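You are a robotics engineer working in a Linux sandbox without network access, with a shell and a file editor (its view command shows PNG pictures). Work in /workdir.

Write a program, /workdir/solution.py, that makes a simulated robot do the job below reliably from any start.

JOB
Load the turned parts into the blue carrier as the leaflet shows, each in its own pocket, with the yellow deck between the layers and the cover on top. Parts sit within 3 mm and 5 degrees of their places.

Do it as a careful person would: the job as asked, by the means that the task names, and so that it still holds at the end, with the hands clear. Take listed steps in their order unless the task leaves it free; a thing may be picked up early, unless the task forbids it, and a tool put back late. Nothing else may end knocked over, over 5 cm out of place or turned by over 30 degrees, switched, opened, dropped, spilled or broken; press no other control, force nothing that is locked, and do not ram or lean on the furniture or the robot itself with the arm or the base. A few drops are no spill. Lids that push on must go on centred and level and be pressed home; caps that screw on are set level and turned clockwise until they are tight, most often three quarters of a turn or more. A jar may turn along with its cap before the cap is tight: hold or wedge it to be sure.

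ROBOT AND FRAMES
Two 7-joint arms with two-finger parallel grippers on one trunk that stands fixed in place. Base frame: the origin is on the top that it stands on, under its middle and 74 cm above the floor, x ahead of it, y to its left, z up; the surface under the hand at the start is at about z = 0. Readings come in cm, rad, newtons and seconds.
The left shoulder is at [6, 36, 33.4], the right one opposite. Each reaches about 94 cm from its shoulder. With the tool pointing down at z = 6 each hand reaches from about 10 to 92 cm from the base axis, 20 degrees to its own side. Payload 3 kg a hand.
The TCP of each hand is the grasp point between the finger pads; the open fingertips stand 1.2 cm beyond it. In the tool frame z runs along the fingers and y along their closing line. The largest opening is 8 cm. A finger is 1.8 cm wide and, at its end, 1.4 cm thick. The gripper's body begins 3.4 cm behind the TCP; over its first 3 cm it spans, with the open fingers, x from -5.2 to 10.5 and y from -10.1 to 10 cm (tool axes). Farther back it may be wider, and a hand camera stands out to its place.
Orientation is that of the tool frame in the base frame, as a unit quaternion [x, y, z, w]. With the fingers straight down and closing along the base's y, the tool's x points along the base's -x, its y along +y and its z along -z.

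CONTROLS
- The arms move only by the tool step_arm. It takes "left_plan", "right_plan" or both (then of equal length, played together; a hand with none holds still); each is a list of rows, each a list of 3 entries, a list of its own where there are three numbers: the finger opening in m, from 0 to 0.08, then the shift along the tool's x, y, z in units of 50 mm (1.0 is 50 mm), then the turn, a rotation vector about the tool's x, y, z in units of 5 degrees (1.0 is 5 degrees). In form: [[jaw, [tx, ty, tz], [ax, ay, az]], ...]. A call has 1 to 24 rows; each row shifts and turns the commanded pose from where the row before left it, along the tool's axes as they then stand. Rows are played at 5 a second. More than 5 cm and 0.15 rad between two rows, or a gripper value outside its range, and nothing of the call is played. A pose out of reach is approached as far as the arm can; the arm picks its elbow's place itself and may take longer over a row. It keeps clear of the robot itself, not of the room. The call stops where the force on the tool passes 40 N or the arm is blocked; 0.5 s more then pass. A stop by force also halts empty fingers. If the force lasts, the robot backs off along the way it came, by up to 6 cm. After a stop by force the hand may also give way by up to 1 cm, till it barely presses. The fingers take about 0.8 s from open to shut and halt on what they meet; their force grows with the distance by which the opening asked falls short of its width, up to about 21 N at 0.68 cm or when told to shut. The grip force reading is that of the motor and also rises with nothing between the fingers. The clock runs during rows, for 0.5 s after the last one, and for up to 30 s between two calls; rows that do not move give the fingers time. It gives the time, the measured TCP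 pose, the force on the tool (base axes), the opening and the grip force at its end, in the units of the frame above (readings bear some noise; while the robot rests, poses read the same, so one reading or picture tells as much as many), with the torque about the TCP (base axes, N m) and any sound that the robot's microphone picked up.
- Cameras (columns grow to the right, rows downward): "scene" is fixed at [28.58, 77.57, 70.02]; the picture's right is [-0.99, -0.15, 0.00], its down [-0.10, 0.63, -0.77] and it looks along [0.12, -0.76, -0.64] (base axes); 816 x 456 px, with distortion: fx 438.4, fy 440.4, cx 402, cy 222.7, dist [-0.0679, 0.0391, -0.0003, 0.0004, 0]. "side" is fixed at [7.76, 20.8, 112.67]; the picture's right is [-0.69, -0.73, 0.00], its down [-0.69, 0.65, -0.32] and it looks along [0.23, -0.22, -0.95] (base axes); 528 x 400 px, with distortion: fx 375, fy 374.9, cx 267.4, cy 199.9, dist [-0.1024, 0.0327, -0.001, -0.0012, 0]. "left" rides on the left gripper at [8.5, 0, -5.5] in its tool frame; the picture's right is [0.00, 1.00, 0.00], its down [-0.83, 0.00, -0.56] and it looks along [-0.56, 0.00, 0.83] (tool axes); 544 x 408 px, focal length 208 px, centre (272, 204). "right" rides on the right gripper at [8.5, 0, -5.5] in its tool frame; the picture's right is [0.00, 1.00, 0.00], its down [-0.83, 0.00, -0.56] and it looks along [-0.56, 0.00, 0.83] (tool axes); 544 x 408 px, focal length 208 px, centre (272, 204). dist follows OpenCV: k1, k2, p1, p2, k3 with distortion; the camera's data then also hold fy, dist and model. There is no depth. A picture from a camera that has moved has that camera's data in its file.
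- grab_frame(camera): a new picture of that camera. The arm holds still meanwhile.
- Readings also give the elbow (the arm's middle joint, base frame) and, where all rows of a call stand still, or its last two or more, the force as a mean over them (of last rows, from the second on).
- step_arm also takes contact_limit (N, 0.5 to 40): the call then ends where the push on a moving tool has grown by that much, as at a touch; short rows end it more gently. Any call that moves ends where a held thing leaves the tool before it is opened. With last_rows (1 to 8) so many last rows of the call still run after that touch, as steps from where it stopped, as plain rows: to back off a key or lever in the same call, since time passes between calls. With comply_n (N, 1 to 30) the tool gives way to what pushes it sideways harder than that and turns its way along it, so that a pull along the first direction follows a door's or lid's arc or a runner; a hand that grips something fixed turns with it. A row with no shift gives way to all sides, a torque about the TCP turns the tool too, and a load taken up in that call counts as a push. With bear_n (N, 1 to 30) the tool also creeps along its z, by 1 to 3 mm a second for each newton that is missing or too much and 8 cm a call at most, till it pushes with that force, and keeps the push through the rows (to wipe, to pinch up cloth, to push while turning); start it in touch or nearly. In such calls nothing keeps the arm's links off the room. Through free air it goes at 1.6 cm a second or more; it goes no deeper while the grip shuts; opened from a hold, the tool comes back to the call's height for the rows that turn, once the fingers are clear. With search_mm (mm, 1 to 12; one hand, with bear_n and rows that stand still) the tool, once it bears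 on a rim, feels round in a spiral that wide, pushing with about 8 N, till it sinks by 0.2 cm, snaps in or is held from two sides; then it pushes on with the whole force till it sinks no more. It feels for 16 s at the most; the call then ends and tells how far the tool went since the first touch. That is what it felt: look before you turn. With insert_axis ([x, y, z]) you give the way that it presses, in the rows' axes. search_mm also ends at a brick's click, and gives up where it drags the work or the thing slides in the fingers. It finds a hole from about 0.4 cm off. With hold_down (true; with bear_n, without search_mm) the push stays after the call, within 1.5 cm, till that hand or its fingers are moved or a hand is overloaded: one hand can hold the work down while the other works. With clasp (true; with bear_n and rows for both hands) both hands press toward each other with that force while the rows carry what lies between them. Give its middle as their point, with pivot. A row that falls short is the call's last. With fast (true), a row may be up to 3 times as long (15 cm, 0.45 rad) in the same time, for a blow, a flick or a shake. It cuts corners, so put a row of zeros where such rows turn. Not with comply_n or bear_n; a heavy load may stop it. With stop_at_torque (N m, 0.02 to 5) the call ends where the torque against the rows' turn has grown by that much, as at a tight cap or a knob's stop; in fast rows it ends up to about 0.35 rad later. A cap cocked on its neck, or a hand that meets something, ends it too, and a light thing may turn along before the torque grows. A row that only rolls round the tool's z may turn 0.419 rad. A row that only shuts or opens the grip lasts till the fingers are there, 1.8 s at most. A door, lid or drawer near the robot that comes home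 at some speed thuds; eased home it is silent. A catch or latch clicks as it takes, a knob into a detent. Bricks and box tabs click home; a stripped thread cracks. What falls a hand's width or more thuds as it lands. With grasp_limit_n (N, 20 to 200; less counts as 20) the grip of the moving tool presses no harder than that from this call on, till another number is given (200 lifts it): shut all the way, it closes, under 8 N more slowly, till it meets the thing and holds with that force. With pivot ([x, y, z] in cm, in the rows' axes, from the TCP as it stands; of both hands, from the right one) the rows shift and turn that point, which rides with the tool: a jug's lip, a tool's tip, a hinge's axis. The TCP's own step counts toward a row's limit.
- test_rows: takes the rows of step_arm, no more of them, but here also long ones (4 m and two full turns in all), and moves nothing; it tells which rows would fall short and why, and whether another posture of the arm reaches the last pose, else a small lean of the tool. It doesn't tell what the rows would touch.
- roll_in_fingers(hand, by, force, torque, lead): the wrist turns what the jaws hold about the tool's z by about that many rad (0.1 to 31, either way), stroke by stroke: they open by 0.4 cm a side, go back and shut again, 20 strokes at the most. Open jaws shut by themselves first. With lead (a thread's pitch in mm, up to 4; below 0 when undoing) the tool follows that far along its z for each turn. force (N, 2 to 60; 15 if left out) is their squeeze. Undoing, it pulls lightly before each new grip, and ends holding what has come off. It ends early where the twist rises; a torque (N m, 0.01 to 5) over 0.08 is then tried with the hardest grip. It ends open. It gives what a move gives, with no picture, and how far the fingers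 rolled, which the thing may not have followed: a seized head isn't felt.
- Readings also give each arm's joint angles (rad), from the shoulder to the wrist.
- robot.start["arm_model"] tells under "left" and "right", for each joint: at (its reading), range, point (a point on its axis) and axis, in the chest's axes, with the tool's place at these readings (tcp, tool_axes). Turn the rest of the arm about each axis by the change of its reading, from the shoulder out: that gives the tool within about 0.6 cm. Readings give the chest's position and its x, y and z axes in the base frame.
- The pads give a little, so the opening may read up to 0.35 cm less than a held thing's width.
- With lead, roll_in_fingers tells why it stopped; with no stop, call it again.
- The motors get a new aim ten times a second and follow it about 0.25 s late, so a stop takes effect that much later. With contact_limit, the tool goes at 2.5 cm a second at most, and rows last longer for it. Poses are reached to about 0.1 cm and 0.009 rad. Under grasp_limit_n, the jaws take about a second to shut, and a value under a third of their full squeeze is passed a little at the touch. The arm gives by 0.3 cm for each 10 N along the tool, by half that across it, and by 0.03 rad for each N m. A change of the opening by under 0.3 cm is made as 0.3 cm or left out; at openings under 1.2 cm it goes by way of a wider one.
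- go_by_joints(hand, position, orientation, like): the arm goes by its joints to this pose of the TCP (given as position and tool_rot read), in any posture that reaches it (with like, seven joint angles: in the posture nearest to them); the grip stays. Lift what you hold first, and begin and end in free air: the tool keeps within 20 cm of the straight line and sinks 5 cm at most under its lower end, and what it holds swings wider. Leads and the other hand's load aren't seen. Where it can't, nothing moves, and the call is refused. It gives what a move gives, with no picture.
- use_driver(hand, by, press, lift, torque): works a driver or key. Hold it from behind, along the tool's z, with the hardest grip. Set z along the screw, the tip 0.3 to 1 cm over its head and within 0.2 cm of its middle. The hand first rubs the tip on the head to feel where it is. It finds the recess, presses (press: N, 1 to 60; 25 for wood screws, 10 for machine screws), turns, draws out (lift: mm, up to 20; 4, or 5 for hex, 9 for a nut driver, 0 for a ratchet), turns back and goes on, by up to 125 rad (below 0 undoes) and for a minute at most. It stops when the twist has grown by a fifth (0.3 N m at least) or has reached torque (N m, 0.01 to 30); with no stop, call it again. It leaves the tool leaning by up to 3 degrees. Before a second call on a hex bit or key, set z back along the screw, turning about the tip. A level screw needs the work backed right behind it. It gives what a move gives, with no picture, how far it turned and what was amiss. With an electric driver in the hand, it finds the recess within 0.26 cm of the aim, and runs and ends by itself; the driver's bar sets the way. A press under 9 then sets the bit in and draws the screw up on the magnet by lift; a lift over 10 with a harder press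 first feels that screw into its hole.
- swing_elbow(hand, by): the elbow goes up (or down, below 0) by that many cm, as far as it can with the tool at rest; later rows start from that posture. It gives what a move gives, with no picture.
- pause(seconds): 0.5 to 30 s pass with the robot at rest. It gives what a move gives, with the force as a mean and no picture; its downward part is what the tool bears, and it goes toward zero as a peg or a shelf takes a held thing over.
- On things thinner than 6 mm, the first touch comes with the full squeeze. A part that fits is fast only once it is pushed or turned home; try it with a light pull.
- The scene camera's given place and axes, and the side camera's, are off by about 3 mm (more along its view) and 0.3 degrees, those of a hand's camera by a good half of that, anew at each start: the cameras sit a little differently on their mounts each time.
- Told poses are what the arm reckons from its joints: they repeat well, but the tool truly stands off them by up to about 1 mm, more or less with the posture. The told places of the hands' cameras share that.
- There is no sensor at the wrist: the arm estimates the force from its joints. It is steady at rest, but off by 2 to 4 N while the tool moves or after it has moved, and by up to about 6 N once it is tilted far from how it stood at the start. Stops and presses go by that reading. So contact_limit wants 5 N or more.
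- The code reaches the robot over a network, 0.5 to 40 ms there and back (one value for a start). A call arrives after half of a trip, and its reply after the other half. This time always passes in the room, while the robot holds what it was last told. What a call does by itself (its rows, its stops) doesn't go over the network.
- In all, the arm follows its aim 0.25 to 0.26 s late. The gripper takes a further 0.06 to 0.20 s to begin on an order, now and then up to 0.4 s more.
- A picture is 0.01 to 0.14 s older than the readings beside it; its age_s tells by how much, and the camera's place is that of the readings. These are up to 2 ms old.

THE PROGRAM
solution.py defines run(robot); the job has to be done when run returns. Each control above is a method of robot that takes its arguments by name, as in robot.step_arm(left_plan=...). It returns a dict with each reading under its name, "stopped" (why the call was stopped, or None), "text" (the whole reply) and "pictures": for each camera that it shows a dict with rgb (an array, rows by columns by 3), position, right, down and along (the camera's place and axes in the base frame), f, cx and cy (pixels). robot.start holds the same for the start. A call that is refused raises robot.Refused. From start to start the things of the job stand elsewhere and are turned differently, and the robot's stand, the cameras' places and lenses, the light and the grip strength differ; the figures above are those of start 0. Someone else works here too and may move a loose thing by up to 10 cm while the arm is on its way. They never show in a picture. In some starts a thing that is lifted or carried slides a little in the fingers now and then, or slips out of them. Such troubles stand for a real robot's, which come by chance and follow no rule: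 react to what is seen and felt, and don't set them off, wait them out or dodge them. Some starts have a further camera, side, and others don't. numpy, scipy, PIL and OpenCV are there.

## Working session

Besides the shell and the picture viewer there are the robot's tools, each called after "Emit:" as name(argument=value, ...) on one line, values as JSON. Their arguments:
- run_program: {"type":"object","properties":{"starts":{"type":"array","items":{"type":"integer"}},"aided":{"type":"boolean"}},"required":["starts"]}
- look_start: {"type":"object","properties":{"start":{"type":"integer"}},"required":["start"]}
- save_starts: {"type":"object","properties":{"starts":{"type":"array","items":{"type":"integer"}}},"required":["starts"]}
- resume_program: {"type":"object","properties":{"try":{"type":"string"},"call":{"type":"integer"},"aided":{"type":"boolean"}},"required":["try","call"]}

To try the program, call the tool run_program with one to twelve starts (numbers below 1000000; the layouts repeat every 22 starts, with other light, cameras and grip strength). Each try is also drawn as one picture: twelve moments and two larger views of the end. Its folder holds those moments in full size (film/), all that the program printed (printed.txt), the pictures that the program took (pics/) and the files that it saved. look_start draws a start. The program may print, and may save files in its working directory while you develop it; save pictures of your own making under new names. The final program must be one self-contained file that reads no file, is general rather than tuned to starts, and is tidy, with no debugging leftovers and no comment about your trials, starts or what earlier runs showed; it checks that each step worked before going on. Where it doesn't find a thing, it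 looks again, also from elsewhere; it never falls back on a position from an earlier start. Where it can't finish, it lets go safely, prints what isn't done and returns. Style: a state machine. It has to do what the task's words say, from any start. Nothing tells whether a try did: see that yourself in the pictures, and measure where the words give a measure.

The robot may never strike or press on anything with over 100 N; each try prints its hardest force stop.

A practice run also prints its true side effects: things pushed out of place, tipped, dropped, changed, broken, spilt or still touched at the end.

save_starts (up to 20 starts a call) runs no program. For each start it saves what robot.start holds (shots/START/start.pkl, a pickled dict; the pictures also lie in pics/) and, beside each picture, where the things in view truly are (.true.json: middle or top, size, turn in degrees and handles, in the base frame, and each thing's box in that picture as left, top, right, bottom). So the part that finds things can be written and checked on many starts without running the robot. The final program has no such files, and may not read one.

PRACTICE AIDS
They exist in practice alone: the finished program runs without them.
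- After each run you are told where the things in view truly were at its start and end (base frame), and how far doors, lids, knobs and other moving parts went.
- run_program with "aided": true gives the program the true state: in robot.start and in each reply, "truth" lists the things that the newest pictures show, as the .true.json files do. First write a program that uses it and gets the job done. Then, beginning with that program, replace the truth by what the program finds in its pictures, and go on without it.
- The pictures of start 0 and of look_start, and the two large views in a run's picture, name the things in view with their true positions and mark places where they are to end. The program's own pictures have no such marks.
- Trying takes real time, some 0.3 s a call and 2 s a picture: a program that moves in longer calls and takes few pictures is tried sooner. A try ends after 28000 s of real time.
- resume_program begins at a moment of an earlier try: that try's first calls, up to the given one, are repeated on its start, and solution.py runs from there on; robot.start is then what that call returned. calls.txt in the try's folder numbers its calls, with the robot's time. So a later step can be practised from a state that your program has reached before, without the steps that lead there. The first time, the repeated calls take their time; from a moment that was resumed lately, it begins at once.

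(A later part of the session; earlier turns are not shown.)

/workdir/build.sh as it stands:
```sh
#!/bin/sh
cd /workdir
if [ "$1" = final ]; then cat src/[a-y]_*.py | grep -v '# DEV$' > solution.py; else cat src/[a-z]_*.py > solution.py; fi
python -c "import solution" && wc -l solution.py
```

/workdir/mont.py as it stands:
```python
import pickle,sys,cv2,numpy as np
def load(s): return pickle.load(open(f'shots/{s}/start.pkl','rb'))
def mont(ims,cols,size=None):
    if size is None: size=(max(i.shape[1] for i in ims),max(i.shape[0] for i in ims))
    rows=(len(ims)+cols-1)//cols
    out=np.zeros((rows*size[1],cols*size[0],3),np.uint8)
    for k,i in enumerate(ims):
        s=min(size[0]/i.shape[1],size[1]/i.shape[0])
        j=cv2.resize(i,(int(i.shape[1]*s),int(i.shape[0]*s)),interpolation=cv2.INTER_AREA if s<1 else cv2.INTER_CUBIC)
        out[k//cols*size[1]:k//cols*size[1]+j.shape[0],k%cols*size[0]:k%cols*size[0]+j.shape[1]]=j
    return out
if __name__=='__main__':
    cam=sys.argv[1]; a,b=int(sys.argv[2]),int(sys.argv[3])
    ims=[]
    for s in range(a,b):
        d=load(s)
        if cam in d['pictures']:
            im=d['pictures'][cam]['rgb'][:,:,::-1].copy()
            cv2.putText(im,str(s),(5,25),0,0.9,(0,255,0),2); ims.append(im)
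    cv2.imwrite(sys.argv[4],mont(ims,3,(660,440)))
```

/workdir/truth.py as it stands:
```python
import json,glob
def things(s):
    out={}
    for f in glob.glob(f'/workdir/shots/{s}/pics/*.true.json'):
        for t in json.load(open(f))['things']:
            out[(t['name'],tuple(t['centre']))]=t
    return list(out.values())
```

Emit:
run_program(starts=[0,1,4,100,103,105], aided=true)

```text
start 0: the program ran to its end; ended at 419 s after 305 calls; force stops 0; side effects: none; picture: runs/013_start0/film.png
truly, at the start (base frame, cm): yellow middle deck middle [49.1, 6.4, 1.8], turned -95.0 degrees; blue carrier cover middle [49.4, -29.1, 1.5], turned -90.0 degrees; large turned spacer middle [42.3, 39.8, 2.5], turned -90.0 degrees; bored bush middle [41.1, 29.3, 1.8], turned -33.0 degrees; large turned spacer middle [13.3, 18.6, 2.5], turned -15.0 degrees; stepped spigot middle [36.9, 11.4, 1.8], turned 93.0 degrees; large turned spacer middle [22.1, 14.7, 2.5], turned -145.0 degrees; bored bush middle [16.0, -47.2, 1.8], turned 37.0 degrees; large turned spacer middle [50.3, -49.7, 2.5], turned -170.0 degrees; bored bush middle [52.4, 29.9, 1.8], turned -154.0 degrees; large turned spacer middle [26.8, -35.4, 2.5], turned 152.0 degrees; stepped spigot middle [8.4, -20.5, 1.8], turned 153.0 degrees; large turned spacer middle [34.4, -57.8, 2.5], turned -87.0 degrees; bored bush middle [29.5, -45.1, 1.8], turned -15.0 degrees; ear defenders middle [66.0, 44.0, 4.1], turned -70.0 degrees; leaflet middle [69.5, -1.5, 13.3], turned -90.0 degrees
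truly, at the end (base frame, cm): yellow middle deck middle [19.8, -12.4, 5.0], turned -80.0 degrees; blue carrier cover middle [49.4, -29.1, 1.5], turned -90.0 degrees; large turned spacer middle [27.6, -10.1, 3.6], turned -157.0 degrees; bored bush middle [3.8, -11.3, 1.8], turned 176.0 degrees; large turned spacer middle [13.3, 18.6, 2.5], turned -15.0 degrees; stepped spigot middle [32.9, 14.1, 1.6], turned 50.0 degrees; large turned spacer middle [28.8, 17.8, 2.4], turned 157.0 degrees; bored bush middle [16.0, -47.2, 1.8], turned 37.0 degrees; large turned spacer middle [35.5, -10.0, 3.6], turned -117.0 degrees; bored bush middle [44.3, 44.1, 2.0], turned -78.0 degrees; large turned spacer middle [26.8, -35.4, 2.5], turned 152.0 degrees; stepped spigot middle [29.1, -14.6, 3.9], turned 25.0 degrees; large turned spacer middle [27.5, -3.3, 4.1], turned -167.0 degrees; bored bush middle [29.5, -45.1, 1.8], turned -15.0 degrees

start 1: the program ran to its end; ended at 360 s after 268 calls; force stops 0; side effects: none; picture: runs/013_start1/film.png
truly, at the start (base frame, cm): yellow middle deck middle [48.8, 25.1, 1.8], turned -93.0 degrees; blue carrier cover middle [48.5, -4.9, 1.5], turned -90.0 degrees; large turned spacer middle [19.0, 43.5, 2.5], turned -43.0 degrees; bored bush middle [36.4, 46.5, 1.8], turned 77.0 degrees; large turned spacer middle [12.5, 20.8, 2.5], turned -72.0 degrees; stepped spigot middle [27.0, 42.6, 1.8], turned -127.0 degrees; large turned spacer middle [25.5, 30.7, 2.5], turned 41.0 degrees; bored bush middle [7.0, -9.6, 1.8], turned -70.0 degrees; large turned spacer middle [29.1, -24.4, 2.5], turned -136.0 degrees; bored bush middle [44.1, 49.0, 1.8], turned -111.0 degrees; large turned spacer middle [21.0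, -11.3, 2.5], turned -72.0 degrees; stepped spigot middle [38.0, -29.6, 1.8], turned -180.0 degrees; large turned spacer middle [46.1, -28.5, 2.5], turned 174.0 degrees; bored bush middle [23.1, -36.8, 1.8], turned 80.0 degrees; leaflet middle [68.8, 8.2, 13.3], turned -92.0 degrees; ear defenders middle [66.0, 64.0, 4.1], turned -70.0 degrees
truly, at the end (base frame, cm): yellow middle deck middle [30.6, 8.4, 9.6], turned -88.0 degrees; blue carrier cover middle [48.5, -4.9, 1.5], turned -90.0 degrees; large turned spacer middle [19.0, 43.5, 2.5], turned -43.0 degrees; bored bush middle [31.6, 19.0, 6.5], turned 138.0 degrees; large turned spacer middle [12.5, 20.8, 2.5], turned -72.0 degrees; stepped spigot middle [13.7, 10.9, 1.6], turned 86.0 degrees; large turned spacer middle [25.5, 30.7, 2.5], turned 41.0 degrees; large turned spacer middle [35.4, 2.7, 3.6], turned -92.0 degrees; bored bush middle [45.7, 57.8, 2.0], turned -61.0 degrees; large turned spacer middle [35.6, 10.0, 3.6], turned -35.0 degrees; stepped spigot middle [40.4, -43.1, 1.6], turned -102.0 degrees; large turned spacer middle [42.4, -32.6, 2.5], turned 173.0 degrees; bored bush middle [23.1, -36.8, 1.8], turned 80.0 degrees

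start 4: the program ran to its end; ended at 399 s after 284 calls; force stops 0; side effects: none; picture: runs/013_start4/film.png
truly, at the start (base frame, cm): yellow middle deck middle [50.5, 6.3, 1.8], turned -91.0 degrees; blue carrier cover middle [50.3, -25.5, 1.5], turned -92.0 degrees; large turned spacer middle [26.9, 11.2, 2.5], turned 144.0 degrees; bored bush middle [13.3, -2.3, 1.8], turned -81.0 degrees; large turned spacer middle [26.3, 24.6, 2.5], turned 10.0 degrees; stepped spigot middle [36.8, 37.0, 1.8], turned 29.0 degrees; large turned spacer middle [16.3, 23.0, 2.5], turned 153.0 degrees; bored bush middle [32.1, -35.0, 1.8], turned -134.0 degrees; large turned spacer middle [42.8, -45.7, 2.5], turned -165.0 degrees; bored bush middle [38.4, 24.3, 1.8], turned -54.0 degrees; large turned spacer middle [14.7, -22.2, 2.5], turned 1.0 degrees; stepped spigot middle [34.0, -47.5, 1.8], turned 59.0 degrees; large turned spacer middle [25.4, -45.1, 2.5], turned 82.0 degrees; bored bush middle [24.0, -31.3, 1.8], turned 57.0 degrees; leaflet middle [70.9, -4.4, 13.3], turned -89.0 degrees; ear defenders middle [66.0, 44.0, 4.1], turned -70.0 degrees
truly, at the end (base frame, cm): yellow middle deck middle [41.1, -10.3, 5.7], turned -97.0 degrees; blue carrier cover middle [51.9, -26.1, 1.5], turned -97.0 degrees; large turned spacer middle [27.3, -10.1, 3.6], turned 106.0 degrees; bored bush middle [59.5, 2.3, 2.0], turned 176.0 degrees; large turned spacer middle [28.5, 24.0, 2.4], turned -20.0 degrees; stepped spigot middle [40.2, 38.0, 1.6], turned -87.0 degrees; large turned spacer middle [16.3, 23.0, 2.5], turned 153.0 degrees; bored bush middle [32.1, -35.0, 1.8], turned -134.0 degrees; large turned spacer middle [35.2, -10.1, 3.6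], turned -150.0 degrees; bored bush middle [41.1, 31.8, 2.0], turned -97.0 degrees; large turned spacer middle [14.7, -22.2, 2.5], turned 1.0 degrees; stepped spigot middle [30.9, -8.5, 4.1], turned 129.0 degrees; large turned spacer middle [25.4, -45.1, 2.5], turned 82.0 degrees; bored bush middle [24.0, -31.3, 1.8], turned 57.0 degrees

start 100: the program ran to its end; ended at 398 s after 300 calls; force stops 0; side effects: spigot was dropped, not set down; bored bush was dropped, not set down; spacer large was dropped, not set down; picture: runs/013_start100/film.png
truly, at the start (base frame, cm): yellow middle deck middle [50.2, 27.0, 1.8], turned -90.0 degrees; blue carrier cover middle [49.8, -7.9, 1.5], turned -93.0 degrees; large turned spacer middle [14.4, 12.6, 2.5], turned -124.0 degrees; bored bush middle [38.5, 42.9, 1.8], turned 146.0 degrees; large turned spacer middle [30.1, 60.9, 2.5], turned 114.0 degrees; stepped spigot middle [26.6, 41.6, 1.8], turned -120.0 degrees; large turned spacer middle [38.0, 34.4, 2.5], turned 86.0 degrees; bored bush middle [34.5, -18.6, 1.8], turned -74.0 degrees; large turned spacer middle [26.9, -10.1, 2.5], turned 58.0 degrees; bored bush middle [33.5, 49.9, 1.8], turned -19.0 degrees; large turned spacer middle [24.5, -42.1, 2.5], turned 61.0 degrees; stepped spigot middle [19.2, -18.9, 1.8], turned -178.0 degrees; large turned spacer middle [10.3, -14.8, 2.5], turned -169.0 degrees; bored bush middle [12.4, 3.7, 1.8], turned 175.0 degrees; leaflet middle [70.0, 15.2, 13.3], turned -87.0 degrees; blue carrier base middle [31.5, 10.0, 6.1], turned -90.0 degrees
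truly, at the end (base frame, cm): yellow middle deck middle [22.9, 6.6, 4.1], turned -97.0 degrees; blue carrier cover middle [49.8, -7.9, 1.5], turned -93.0 degrees; large turned spacer middle [11.3, 10.3, 2.5], turned -95.0 degrees; bored bush middle [38.5, 42.9, 1.8], turned 146.0 degrees; large turned spacer middle [35.1, 3.0, 3.6], turned 24.0 degrees; stepped spigot middle [32.2, 12.7, 4.1], turned -168.0 degrees; large turned spacer middle [35.3, 5.7, 8.6], turned 17.0 degrees; bored bush middle [32.3, -22.0, 1.8], turned 120.0 degrees; large turned spacer middle [35.2, 10.0, 3.6], turned 93.0 degrees; bored bush middle [14.8, 13.0, 1.8], turned 129.0 degrees; large turned spacer middle [24.5, -42.1, 2.5], turned 61.0 degrees; stepped spigot middle [9.2, -8.7, 1.6], turned -51.0 degrees; large turned spacer middle [10.3, -14.8, 2.5], turned -169.0 degrees; bored bush middle [12.4, 3.7, 1.8], turned 175.0 degrees

start 103: the program ran to its end; ended at 382 s after 284 calls; force stops 0; side effects: bored bush on the floor; picture: runs/013_start103/film.png
truly, at the start (base frame, cm): yellow middle deck middle [50.1, 5.7, 1.8], turned -93.0 degrees; blue carrier cover middle [50.2, -24.7, 1.5], turned -91.0 degrees; large turned spacer middle [37.3, 16.9, 2.5], turned -13.0 degrees; bored bush middle [45.9, 27.7, 1.8], turned 15.0 degrees; large turned spacer middle [15.5, 20.5, 2.5], turned -18.0 degrees; stepped spigot middle [18.1, 10.9, 1.8], turned 121.0 degrees; large turned spacer middle [29.2, 29.3, 2.5], turned -164.0 degrees; bored bush middle [25.2, -57.0, 1.8], turned 56.0 degrees; large turned spacer middle [14.1, -12.7, 2.5], turned 10.0 degrees; bored bush middle [29.4, 16.8, 1.8], turned -124.0 degrees; large turned spacer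 middle [31.1, -30.3, 2.5], turned 104.0 degrees; stepped spigot middle [19.6, -44.3, 1.8], turned -30.0 degrees; large turned spacer middle [40.7, -47.9, 2.5], turned 167.0 degrees; bored bush middle [10.4, -21.6, 1.8], turned -47.0 degrees; leaflet middle [70.7, -13.2, 13.3], turned -89.0 degrees; ear defenders middle [66.0, 44.0, 4.1], turned -70.0 degrees
truly, at the end (base frame, cm): yellow middle deck middle [19.8, -7.5, 5.0], turned 75.0 degrees; blue carrier cover middle [50.2, -24.7, 1.5], turned -91.0 degrees; large turned spacer middle [27.6, -10.0, 3.6], turned -51.0 degrees; bored bush middle [47.2, 32.0, 2.0], turned 85.0 degrees; large turned spacer middle [15.5, 20.5, 2.5], turned -18.0 degrees; stepped spigot middle [14.1, 2.3, 1.6], turned 167.0 degrees; large turned spacer middle [35.4, -11.0, 4.2], turned 173.0 degrees; bored bush middle [25.2, -57.0, 1.8], turned 56.0 degrees; large turned spacer middle [27.5, -17.2, 3.6], turned 25.0 degrees; bored bush middle [18.0, 205.4, -72.0], turned -139.0 degrees; large turned spacer middle [31.1, -30.3, 2.5], turned 104.0 degrees; stepped spigot middle [19.6, -44.3, 1.8], turned -30.0 degrees; large turned spacer middle [37.1, -48.7, 2.5], turned 138.0 degrees; bored bush middle [10.4, -21.6, 1.8], turned -47.0 degrees

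start 105: the program ran to its end; ended at 393 s after 290 calls; force stops 0; side effects: none; picture: runs/013_start105/film.png
truly, at the start (base frame, cm): yellow middle deck middle [48.8, -3.1, 1.8], turned -90.0 degrees; blue carrier cover middle [49.4, -36.3, 1.5], turned -86.0 degrees; large turned spacer middle [24.1, 11.2, 2.5], turned -133.0 degrees; bored bush middle [15.9, 19.4, 1.8], turned -63.0 degrees; large turned spacer middle [20.7, -0.3, 2.5], turned -131.0 degrees; stepped spigot middle [20.7, -7.1, 1.8], turned 98.0 degrees; large turned spacer middle [44.3, 29.4, 2.5], turned 98.0 degrees; bored bush middle [22.0, -56.2, 1.8], turned 22.0 degrees; large turned spacer middle [41.5, -62.4, 2.5], turned 113.0 degrees; bored bush middle [30.0, 0.5, 1.8], turned 46.0 degrees; large turned spacer middle [28.3, -63.7, 2.5], turned 178.0 degrees; stepped spigot middle [14.3, -45.1, 1.8], turned 90.0 degrees; large turned spacer middle [29.0, -44.7, 2.5], turned 126.0 degrees; bored bush middle [14.6, -50.8, 1.8], turned -105.0 degrees; leaflet middle [69.0, -19.2, 13.3], turned -91.0 degrees; ear defenders middle [66.0, 34.0, 4.1], turned -70.0 degrees
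truly, at the end (base frame, cm): yellow middle deck middle [17.6, -20.2, 3.1], turned -81.0 degrees; blue carrier cover middle [49.4, -36.3, 1.5], turned -86.0 degrees; large turned spacer middle [34.8, -27.0, 4.1], turned -109.0 degrees; bored bush middle [15.9, 19.4, 1.8], turned -63.0 degrees; large turned spacer middle [27.6, -19.9, 3.6], turned 156.0 degrees; stepped spigot middle [16.3, 0.9, 1.6], turned 16.0 degrees; large turned spacer middle [35.6, -19.9, 3.6], turned 15.0 degrees; bored bush middle [63.6, 4.0, 2.0], turned 128.0 degrees; large turned spacer middle [44.4, -64.7, 2.4], turned 53.0 degrees; bored bush middle [38.3, 22.7, 2.0], turned 68.0 degrees; large turned spacer middle [28.3, -63.7, 2.5], turned 178.0 degrees; stepped spigot middle [31.4, -17.9, 3.9], turned -25.0 degrees; large turned spacer middle [29.0, -44.7, 2.5], turned 126.0 degrees; bored bush middle [14.6, -50.8, 1.8], turned -105.0 degrees; brass pusher star middle [30.3, 100.0, 0.7], turned -90.0 degrees; tee handle hex key middle [41.5, 107.5, 6.7], turned -90.0 degrees
```

```bash
cd /workdir && cat lib.py && cat t_stock.py && cat mock.py && cat an.py
```

```text
import glob as _g
exec(compile(''.join(open(f).read() for f in sorted(_g.glob('/workdir/src/[a-y]_*.py'))),'/workdir/built.py','exec'))
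open('/workdir/built.py','w').write(''.join(open(f).read() for f in sorted(_g.glob('/workdir/src/[a-y]_*.py'))))
from types import SimpleNamespace as NS
import pickle,glob,json,sys,time
from mont import mont
np.set_printoptions(precision=3,suppress=True,linewidth=170)
MOUNT=make_pose([8.5,0,-5.5],np.array([[0,1,0],[-0.8305,0,-0.557],[-0.557,0,0.8305]]).T)
def oldview(f,opening=8):
    r=pickle.load(open(f,'rb')); p=list(r['pictures'].values())[0]
    C=make_pose(p['position'],np.array([p['right'],p['down'],p['along']]).T)
    v=View(p,NS(pose=C@inverse(MOUNT),width=opening,mount_error=np.zeros(3))); v.truth=r.get('truth'); v.hand=list(r['pictures'])[0]; v.file=f; return v
SH={'blue carrier base':BASE,'yellow middle deck':DECK,'blue carrier cover':COVER,'large turned spacer':SPACER,'bored bush':BUSH,'stepped spigot':SPIGOT}
def tposes(truth):
    return [(SH[t['name']],make_pose([*t['centre'][:2],t['foot_top_z'][0]],turn(t['yaw']*DEG*Z))) for t in truth if t['name'] in SH]
def draw(v,items,sc=2,mask=None):
    im=v.rgb[:,:,::-1].copy()
    if mask is not None: im*=(0.6+0.4*mask)[...,None]
    im=cv2.resize(im.astype(np.uint8),None,fx=sc,fy=sc,interpolation=cv2.INTER_CUBIC)
    for sh,T in items:
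        for e in sh.edges(apply(inverse(T),v.eye)):
            for u in v.project(apply(T,e.points)):
                if np.abs(u).max()<2000: cv2.circle(im,tuple(((u+.5)*sc*16-8).astype(int)),14,(0,0,255),-1,cv2.LINE_AA,4)
    return im
def rec(run):
    """views of a recorded run, numbered from 1, with calibrated mounts"""
    start,calls=pickle.load(open(glob.glob(f'/workdir/runs/{run}')[0]+'/rec.pkl','rb'))
    arms={n:Arm(NS(start=start),n) for n in('left','right')}; V=[None]
    for i,(n,k,c) in enumerate(calls):
        if isinstance(c,str) or n=='test_rows': continue
        if n=='grab_frame':
            if k['camera'] not in arms: V.append(None); continue
            p=dict(c['pictures'][k['camera']]); p['rgb']=cv2.imdecode(p['rgb'],1)
            v=View(p,arms[k['camera']]); v.truth=c.get('truth') or []; v.call=i; V.append(v)
        else:
            for a in arms.values(): a.read(c)
    for a in arms.values(): a.calibrate([v for v in V[1:9] if v.arm is a])
    return V,list(arms.values()),calls
def crop(im,c,r,sc=2):
    im=cv2.copyMakeBorder(im,400,400,400,400,0); x,y=(np.array(c)*sc+400).astype(int); return im[y-r:y+r,x-r:x+r]
from lib import *
for r in sys.argv[1:]:
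    V,arms,calls=rec(r); W=World(arms); t=time.time(); W.take_stock(V[1:9],WHOLE_AREA); W.map_clutter(V[1:9])
    T=tposes({(t['name'],tuple(t['centre'])):t for v in V[1:9] for t in v.truth}.values())
    e=[min([norm(p[:3,3]-t.place) for s,p in T if s is t.shape],default=0) for t in W.things]
    g=Planner(W).viewpoint(arms[0],W.gauge().place,14*X)
    print(r,len(W.things),'maxerr %.2f'%max(e),'%.1fs'%(time.time()-t),g.tool[:3,3])
from lib import *
from mont import load
from truth import things
def world(s):
    seed=s; s=s%22
    rb=NS(start=load(s)); job=Job(rb); W=job.world
    T=things(s); W.things=[Thing(a,b) for a,b in tposes(T)]
    if not W.plate(BASE):
        y=[t for t in T if 'ear' in t['name']][0]['centre'][1]-54
        W.things.append(Thing(BASE,make_pose((25.5 if s==8 else 31.5,y,0),turn(-np.pi/2*Z))))
    L=[t for t in T if t['name']=='leaflet'][0]['centre']; E=[t for t in T if t['name'] not in SH and t['name']!='leaflet']; job.extra=[(t['name'],t['centre'],t['size']) for t in E]; E=E[0]['centre'] if E else (66,200)
    cl=[(L[0]-9+z*.6+1.5,L[1]+y,z,1.5) for z in range(3,28,3) for y in np.arange(-20,21,2)]+[(L[0]+12,y,z,1.5) for z in range(3,28,3) for y in range(-90,90,2)]+[(E[0]+x,E[1]+y,z,1.5) for x in range(-7,8,2) for y in range(-6,7,2) for z in(3,6)]
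    W.clutter=np.array(cl,float); cy=W.plate(BASE).place[1]
    W.open_table=np.array([(x,y,0) for x in np.arange(0,L[0]-16,1.5) for y in np.arange(cy-70,cy+70,1.5)])
    for a in job.arms: a.pose=a.aim=a.parking; a.posture=a.chain.solve(a.pose)[0][0]
    rng=np.random.default_rng(seed)
    for th in (W.loose(PARTS) if seed>=22 else []):
        for _ in range(30):
            p=th.place+rng.uniform(3,10)*spin(rng.uniform(0,7))[:3,0]; O=W.obstacles(job.arm,[th]); O=np.r_[O,W.clutter]; O=O[O[:,2]<4]
            if (norm(O[:,:2]-p[:2])-O[:,3]).min()>th.shape.radius+1.5 and p[0]>2: th.pose=make_pose(p); break
    return job
def desc(G): return '%s y%.0f p%.0f c%.1f g%.1f/%.1f'%(G.arm.name[0],wrap(heading(G.tool[:3,1])-np.pi/2)/DEG,np.arcsin(G.tool[2,0])/DEG,G.cost,*G.gaps)
def sim(s,verbose=False):
    job=world(s); W=job.world; job.checked=9; out=[]; worst=9; npit=0; t0=time.time()
    def go(G):
        for o in job.arms: o.pose=o.aim=o.parking; o.posture=o.chain.solve(o.pose)[0][0]
        G.arm.pose=G.arm.aim=G.hover; G.arm.posture=G.posture
    for n in range(24):
        job.checked=9; st=job.choose()
        if st is State.FINISH: break
        if st is not State.APPROACH: out.append('NO GRASP '+str([(t.shape.name,t.place[:2]) for t in W.things if not t.seat and any(q.shape is t.shape for q in W.open_seats())])); break
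        G=job.goal; th=job.thing; a=job.arm; go(G); ih=inverse(G.tool)@th.pose; a.width=th.shape.grip_width-.05
        if min(G.gaps)<.7 or abs(G.tool[2,0])>.45 or verbose or (isinstance(th.shape,Plate) and abs(G.tool[2,0])>.1): out.append(f'{th.shape.name}{th.place[:2].round(0)} {desc(G)}')
        th.pose=G.hover@ih; npit+=abs(G.tool[2,0])>.1
        H=job.planner.seating(a,th,ih)
        if H:
            go(H); th.seat=H.target; W.put(th,W.seat_pose(H.target)); worst=min(worst,*H.gaps)
            if min(H.gaps)<.6 or verbose: out.append(f'  seat {th.shape.name} {H.target.pose[:2,3]} {desc(H)}')
        else:
            H=job.planner.setting_down(a,th,ih,G.tool@ih)
            if not H: out.append('NO SPOT'); break
            go(H); th.pose=H.tool@ih; out.append(f'  down {th.place[:2].round(0)} {desc(H)}'+(' NOSEAT' if abs(G.tool[2,0])<.1 else ''))
    if s>=22 and not verbose: out=[o for o in out if 'NO ' in o]
    print(s,n,'gap %.2f pitched %d %.0fs'%(worst,npit,time.time()-t0),*[e for e in job.extra if 'ear' not in e[0]],*out,sep='\n   ' if verbose else ' | ')
if __name__=='__main__':
    for s in map(int,sys.argv[1:]) if sys.argv[1:] else range(22): sim(s,len(sys.argv)==2)
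import sys,re,glob
NORMAL={('BEGIN','SURVEY'),('SURVEY','CHOOSE'),('CHOOSE','APPROACH'),('APPROACH','GRASP'),('GRASP','CARRY'),('CARRY','INSERT'),('INSERT','RELEASE'),('RELEASE','CHOOSE'),('CHOOSE','CHECK'),('CHECK','CHOOSE'),('SET_DOWN','CHOOSE'),('CHOOSE','FINISH'),('CARRY','ALIGN'),('ALIGN','INSERT')}
N=int(sys.argv[2]) if len(sys.argv)>2 else 3; K=int(sys.argv[3]) if len(sys.argv)>3 else 3
def sq(l): return re.sub(r' +',' ',l).replace('[ ','[').replace(' ]',']').replace('true-err','te').strip()
for f in sorted(glob.glob(f'/workdir/runs/{sys.argv[1]}*/log.txt')):
    B=[]
    for l in open(f):
        if re.match('[A-Z_]+ t=',l): B.append([l.split()[0],sq(l),[]])
        else: B[-1][2].append(sq(l))
    txt=open(f).read()
    print('==',f.split('/')[3],'inserts',txt.count('INSERT'),'searches',txt.count('bear:'),'setdowns',txt.count('SET_DOWN'),'bad',txt.count('BAD'),'things',[b[2][-1].split()[0] for b in B if b[0]=='SURVEY' and b[2]]); n=0
    for a,b in zip(B,B[1:]):
        if (a[0],b[0]) not in NORMAL and not (b[0]=='SET_DOWN' and not a[2]):
            n+=1
            if n<=N: print(' ',a[1],'->',b[0],'|',' | '.join(x[:125] for x in [x for x in a[2] if 'as much as was asked' not in x][-K:]))
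    if 'Traceback' in txt: print(txt[txt.index('Traceback'):][-500:])
```

View /workdir/runs/013_start0/film.png

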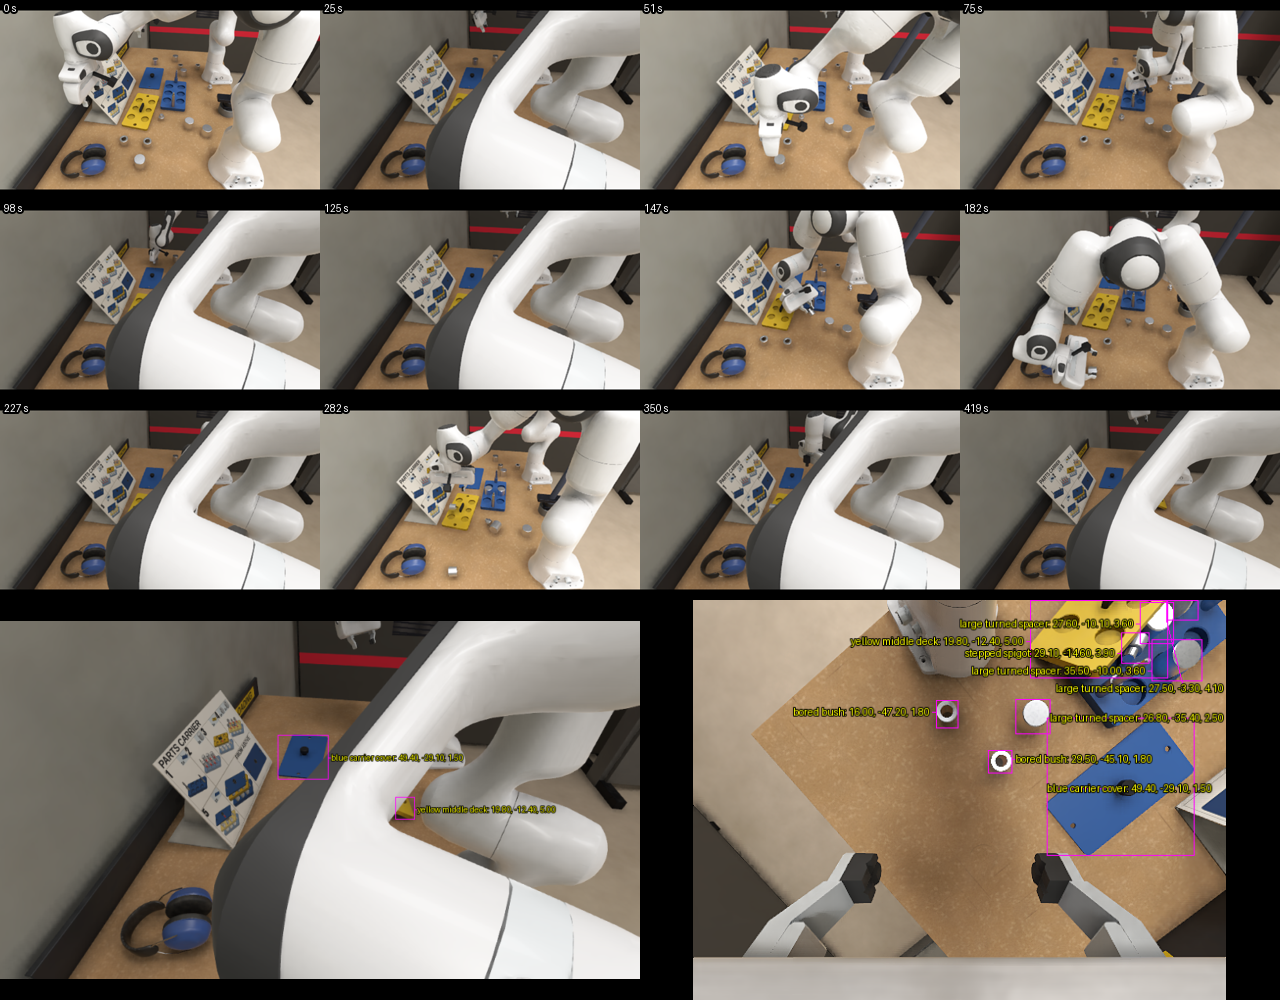

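```bash
cd /workdir && python an.py 013 0 && ./build.sh && (python t_stock.py 011_start100 013_start100 013_start105 & timeout 500 python mock.py 2 8 9 11 17 19 20 21; wait)
```

```text
== 013_start0 inserts 2 searches 0 setdowns 0 bad 0 things ['15', '12']
== 013_start1 inserts 2 searches 2 setdowns 0 bad 3 things ['15', '12']
== 013_start100 inserts 2 searches 1 setdowns 0 bad 3 things ['14', '12']
== 013_start103 inserts 2 searches 0 setdowns 0 bad 1 things ['15', '10']
== 013_start105 inserts 2 searches 1 setdowns 0 bad 0 things ['15', '10']
== 013_start4 inserts 2 searches 2 setdowns 0 bad 2 things ['15', '10']
1641 solution.py
011_start100 14 maxerr 0.18 4.9s [43.427  3.952 22.   ]
013_start100 14 maxerr 0.19 4.9s [43.392  3.973 22.   ]
013_start105 15 maxerr 0.17 4.8s [ 37.495 -25.976  22.   ]
2 | 17 | gap 0.67 pitched 8 52s |   down [30.  8.] r y-13 p20 c0.3 g3.6/30.4 |   down [ 12. -14.] l y-149 p-20 c0.4 g2.1/46.8 | bush[ 14. -49.] r y-58 p45 c14.2 g2.5/40.2 |   down [ 51. -15.] r y-87 p45 c1.3 g2.1/1.5 | cover[ 50. -41.] r y-1 p12 c3.0 g4.5/7.8
8 | 18 | gap 0.30 pitched 9 63s | spacer[  9. -58.] r y-80 p35 c13.1 g6.5/44.6 |   down [  9. -70.] r y-49 p35 c0.1 g13.9/46.5 | spacer[ 17. -48.] r y-39 p45 c13.4 g2.9/30.4 |   down [26. 22.] r y-16 p45 c0.4 g4.2/16.3 |   seat spacer [ 7.2 -4. ] l y97 p20 c10.6 g0.3/32.4 | bush[ 22. -33.] r y-50 p55 c11.0 g0.6/21.9 |   down [ 28. -62.] r y-19 p55 c0.1 g3.0/22.8 | bush[ 2. 18.] r y-30 p55 c17.2 g0.6/40.3 |   down [30. 11.] r y16 p55 c0.2 g3.0/11.9 |   seat bush [ 7.2 -4. ] l y-135 p-0 c4.5 g0.6/34.2
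9 | 17 | gap 0.67 pitched 9 45s | spacer[10. -0.] l y-0 p45 c12.5 g2.1/38.8 |   down [24.  6.] l y7 p45 c0.1 g3.0/26.1 | spacer[ 23. -41.] r y-44 p35 c15.3 g1.1/34.6 |   down [20.  4.] r y-6 p35 c0.3 g2.8/36.3 |   down [ 51. -14.] r y-42 p12 c0.2 g3.9/4.3 | cover[ 51. -41.] r y-1 p12 c3.0 g4.9/9.4
11 | 17 | gap 0.62 pitched 7 38s | bush[ 16. -23.] r y107 p55 c11.4 g0.6/41.7 |   down [15. -3.] r y25 p55 c0.9 g1.5/30.9 |   down [51. -8.] r y-47 p20 c0.2 g4.1/2.6 | spigot[  8. -55.] r y-81 p35 c13.5 g4.8/51.7 |   down [  9. -70.] r y-43 p35 c0.1 g21.0/53.6 | cover[ 50. -34.] r y-6 p12 c2.5 g1.7/7.3
17 | 17 | gap 0.67 pitched 10 76s |   down [38. 22.] r y-16 p20 c0.3 g6.4/12.4 | bush[ 15. -51.] r y-68 p35 c13.1 g2.3/40.6 |   down [22.  6.] r y23 p35 c0.4 g2.7/29.5 | spigot[ 14. -45.] r y-45 p55 c16.0 g1.3/34.5 |   down [ 28. -62.] r y7 p55 c0.1 g8.0/24.3 | cover[ 49. -36.] r y4 p12 c2.6 g1.6/6.9
19 | 17 | gap 0.76 pitched 7 53s | spacer[20. 33.] l y12 p55 c14.9 g2.3/23.7 |   down [40. 40.] l y65 p55 c0.1 g8.4/4.1 | spigot[ 14. -26.] r y98 p55 c8.2 g1.6/42.2 |   down [ 36. -54.] r y61 p55 c0.3 g5.4/25.7 | bush[ 10. -50.] r y-72 p45 c14.5 g2.2/50.5 |   down [ 12. -70.] r y-26 p45 c0.1 g23.6/50.4
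20 | 19 | gap 0.76 pitched 5 46s | spacer[ 8. 20.] r y-36 p45 c12.7 g2.0/46.6 |   down [15.  3.] r y54 p45 c0.2 g2.7/36.3 | spacer[27. 37.] l y11 p35 c13.3 g6.5/18.1 |   down [40. 37.] l y41 p35 c0.1 g2.6/5.3 | spacer[ 11. -47.] r y-67 p55 c17.6 g0.8/44.4 |   down [ 18. -68.] r y-15 p55 c0.1 g9.9/39.3 |   down [15. -2.] l y-136 p-0 c0.9 g1.7/42.5 NOSEAT | spigot[ 24. -48.] r y-26 p35 c12.3 g7.0/33.5 |   down [ 36. -53.] r y11 p35 c0.1 g5.8/25.7
21 | 17 | gap 0.67 pitched 9 67s | spacer[ 25. -31.] r y9 p35 c13.6 g4.5/39.8 |   down [ 38. -23.] r y-20 p35 c0.1 g5.9/27.6 | spacer[11. 48.] l y66 p55 c15.5 g1.7/44.7 |   down [ 38. -23.] l y21 p55 c0.4 g5.2/11.1 | deck[50. 38.] l y-4 p12 c3.1 g6.4/8.6 | spigot[30. 40.] l y67 p45 c13.9 g2.4/28.4 |   down [39. 46.] l y90 p45 c0.0 g10.2/27.5
```

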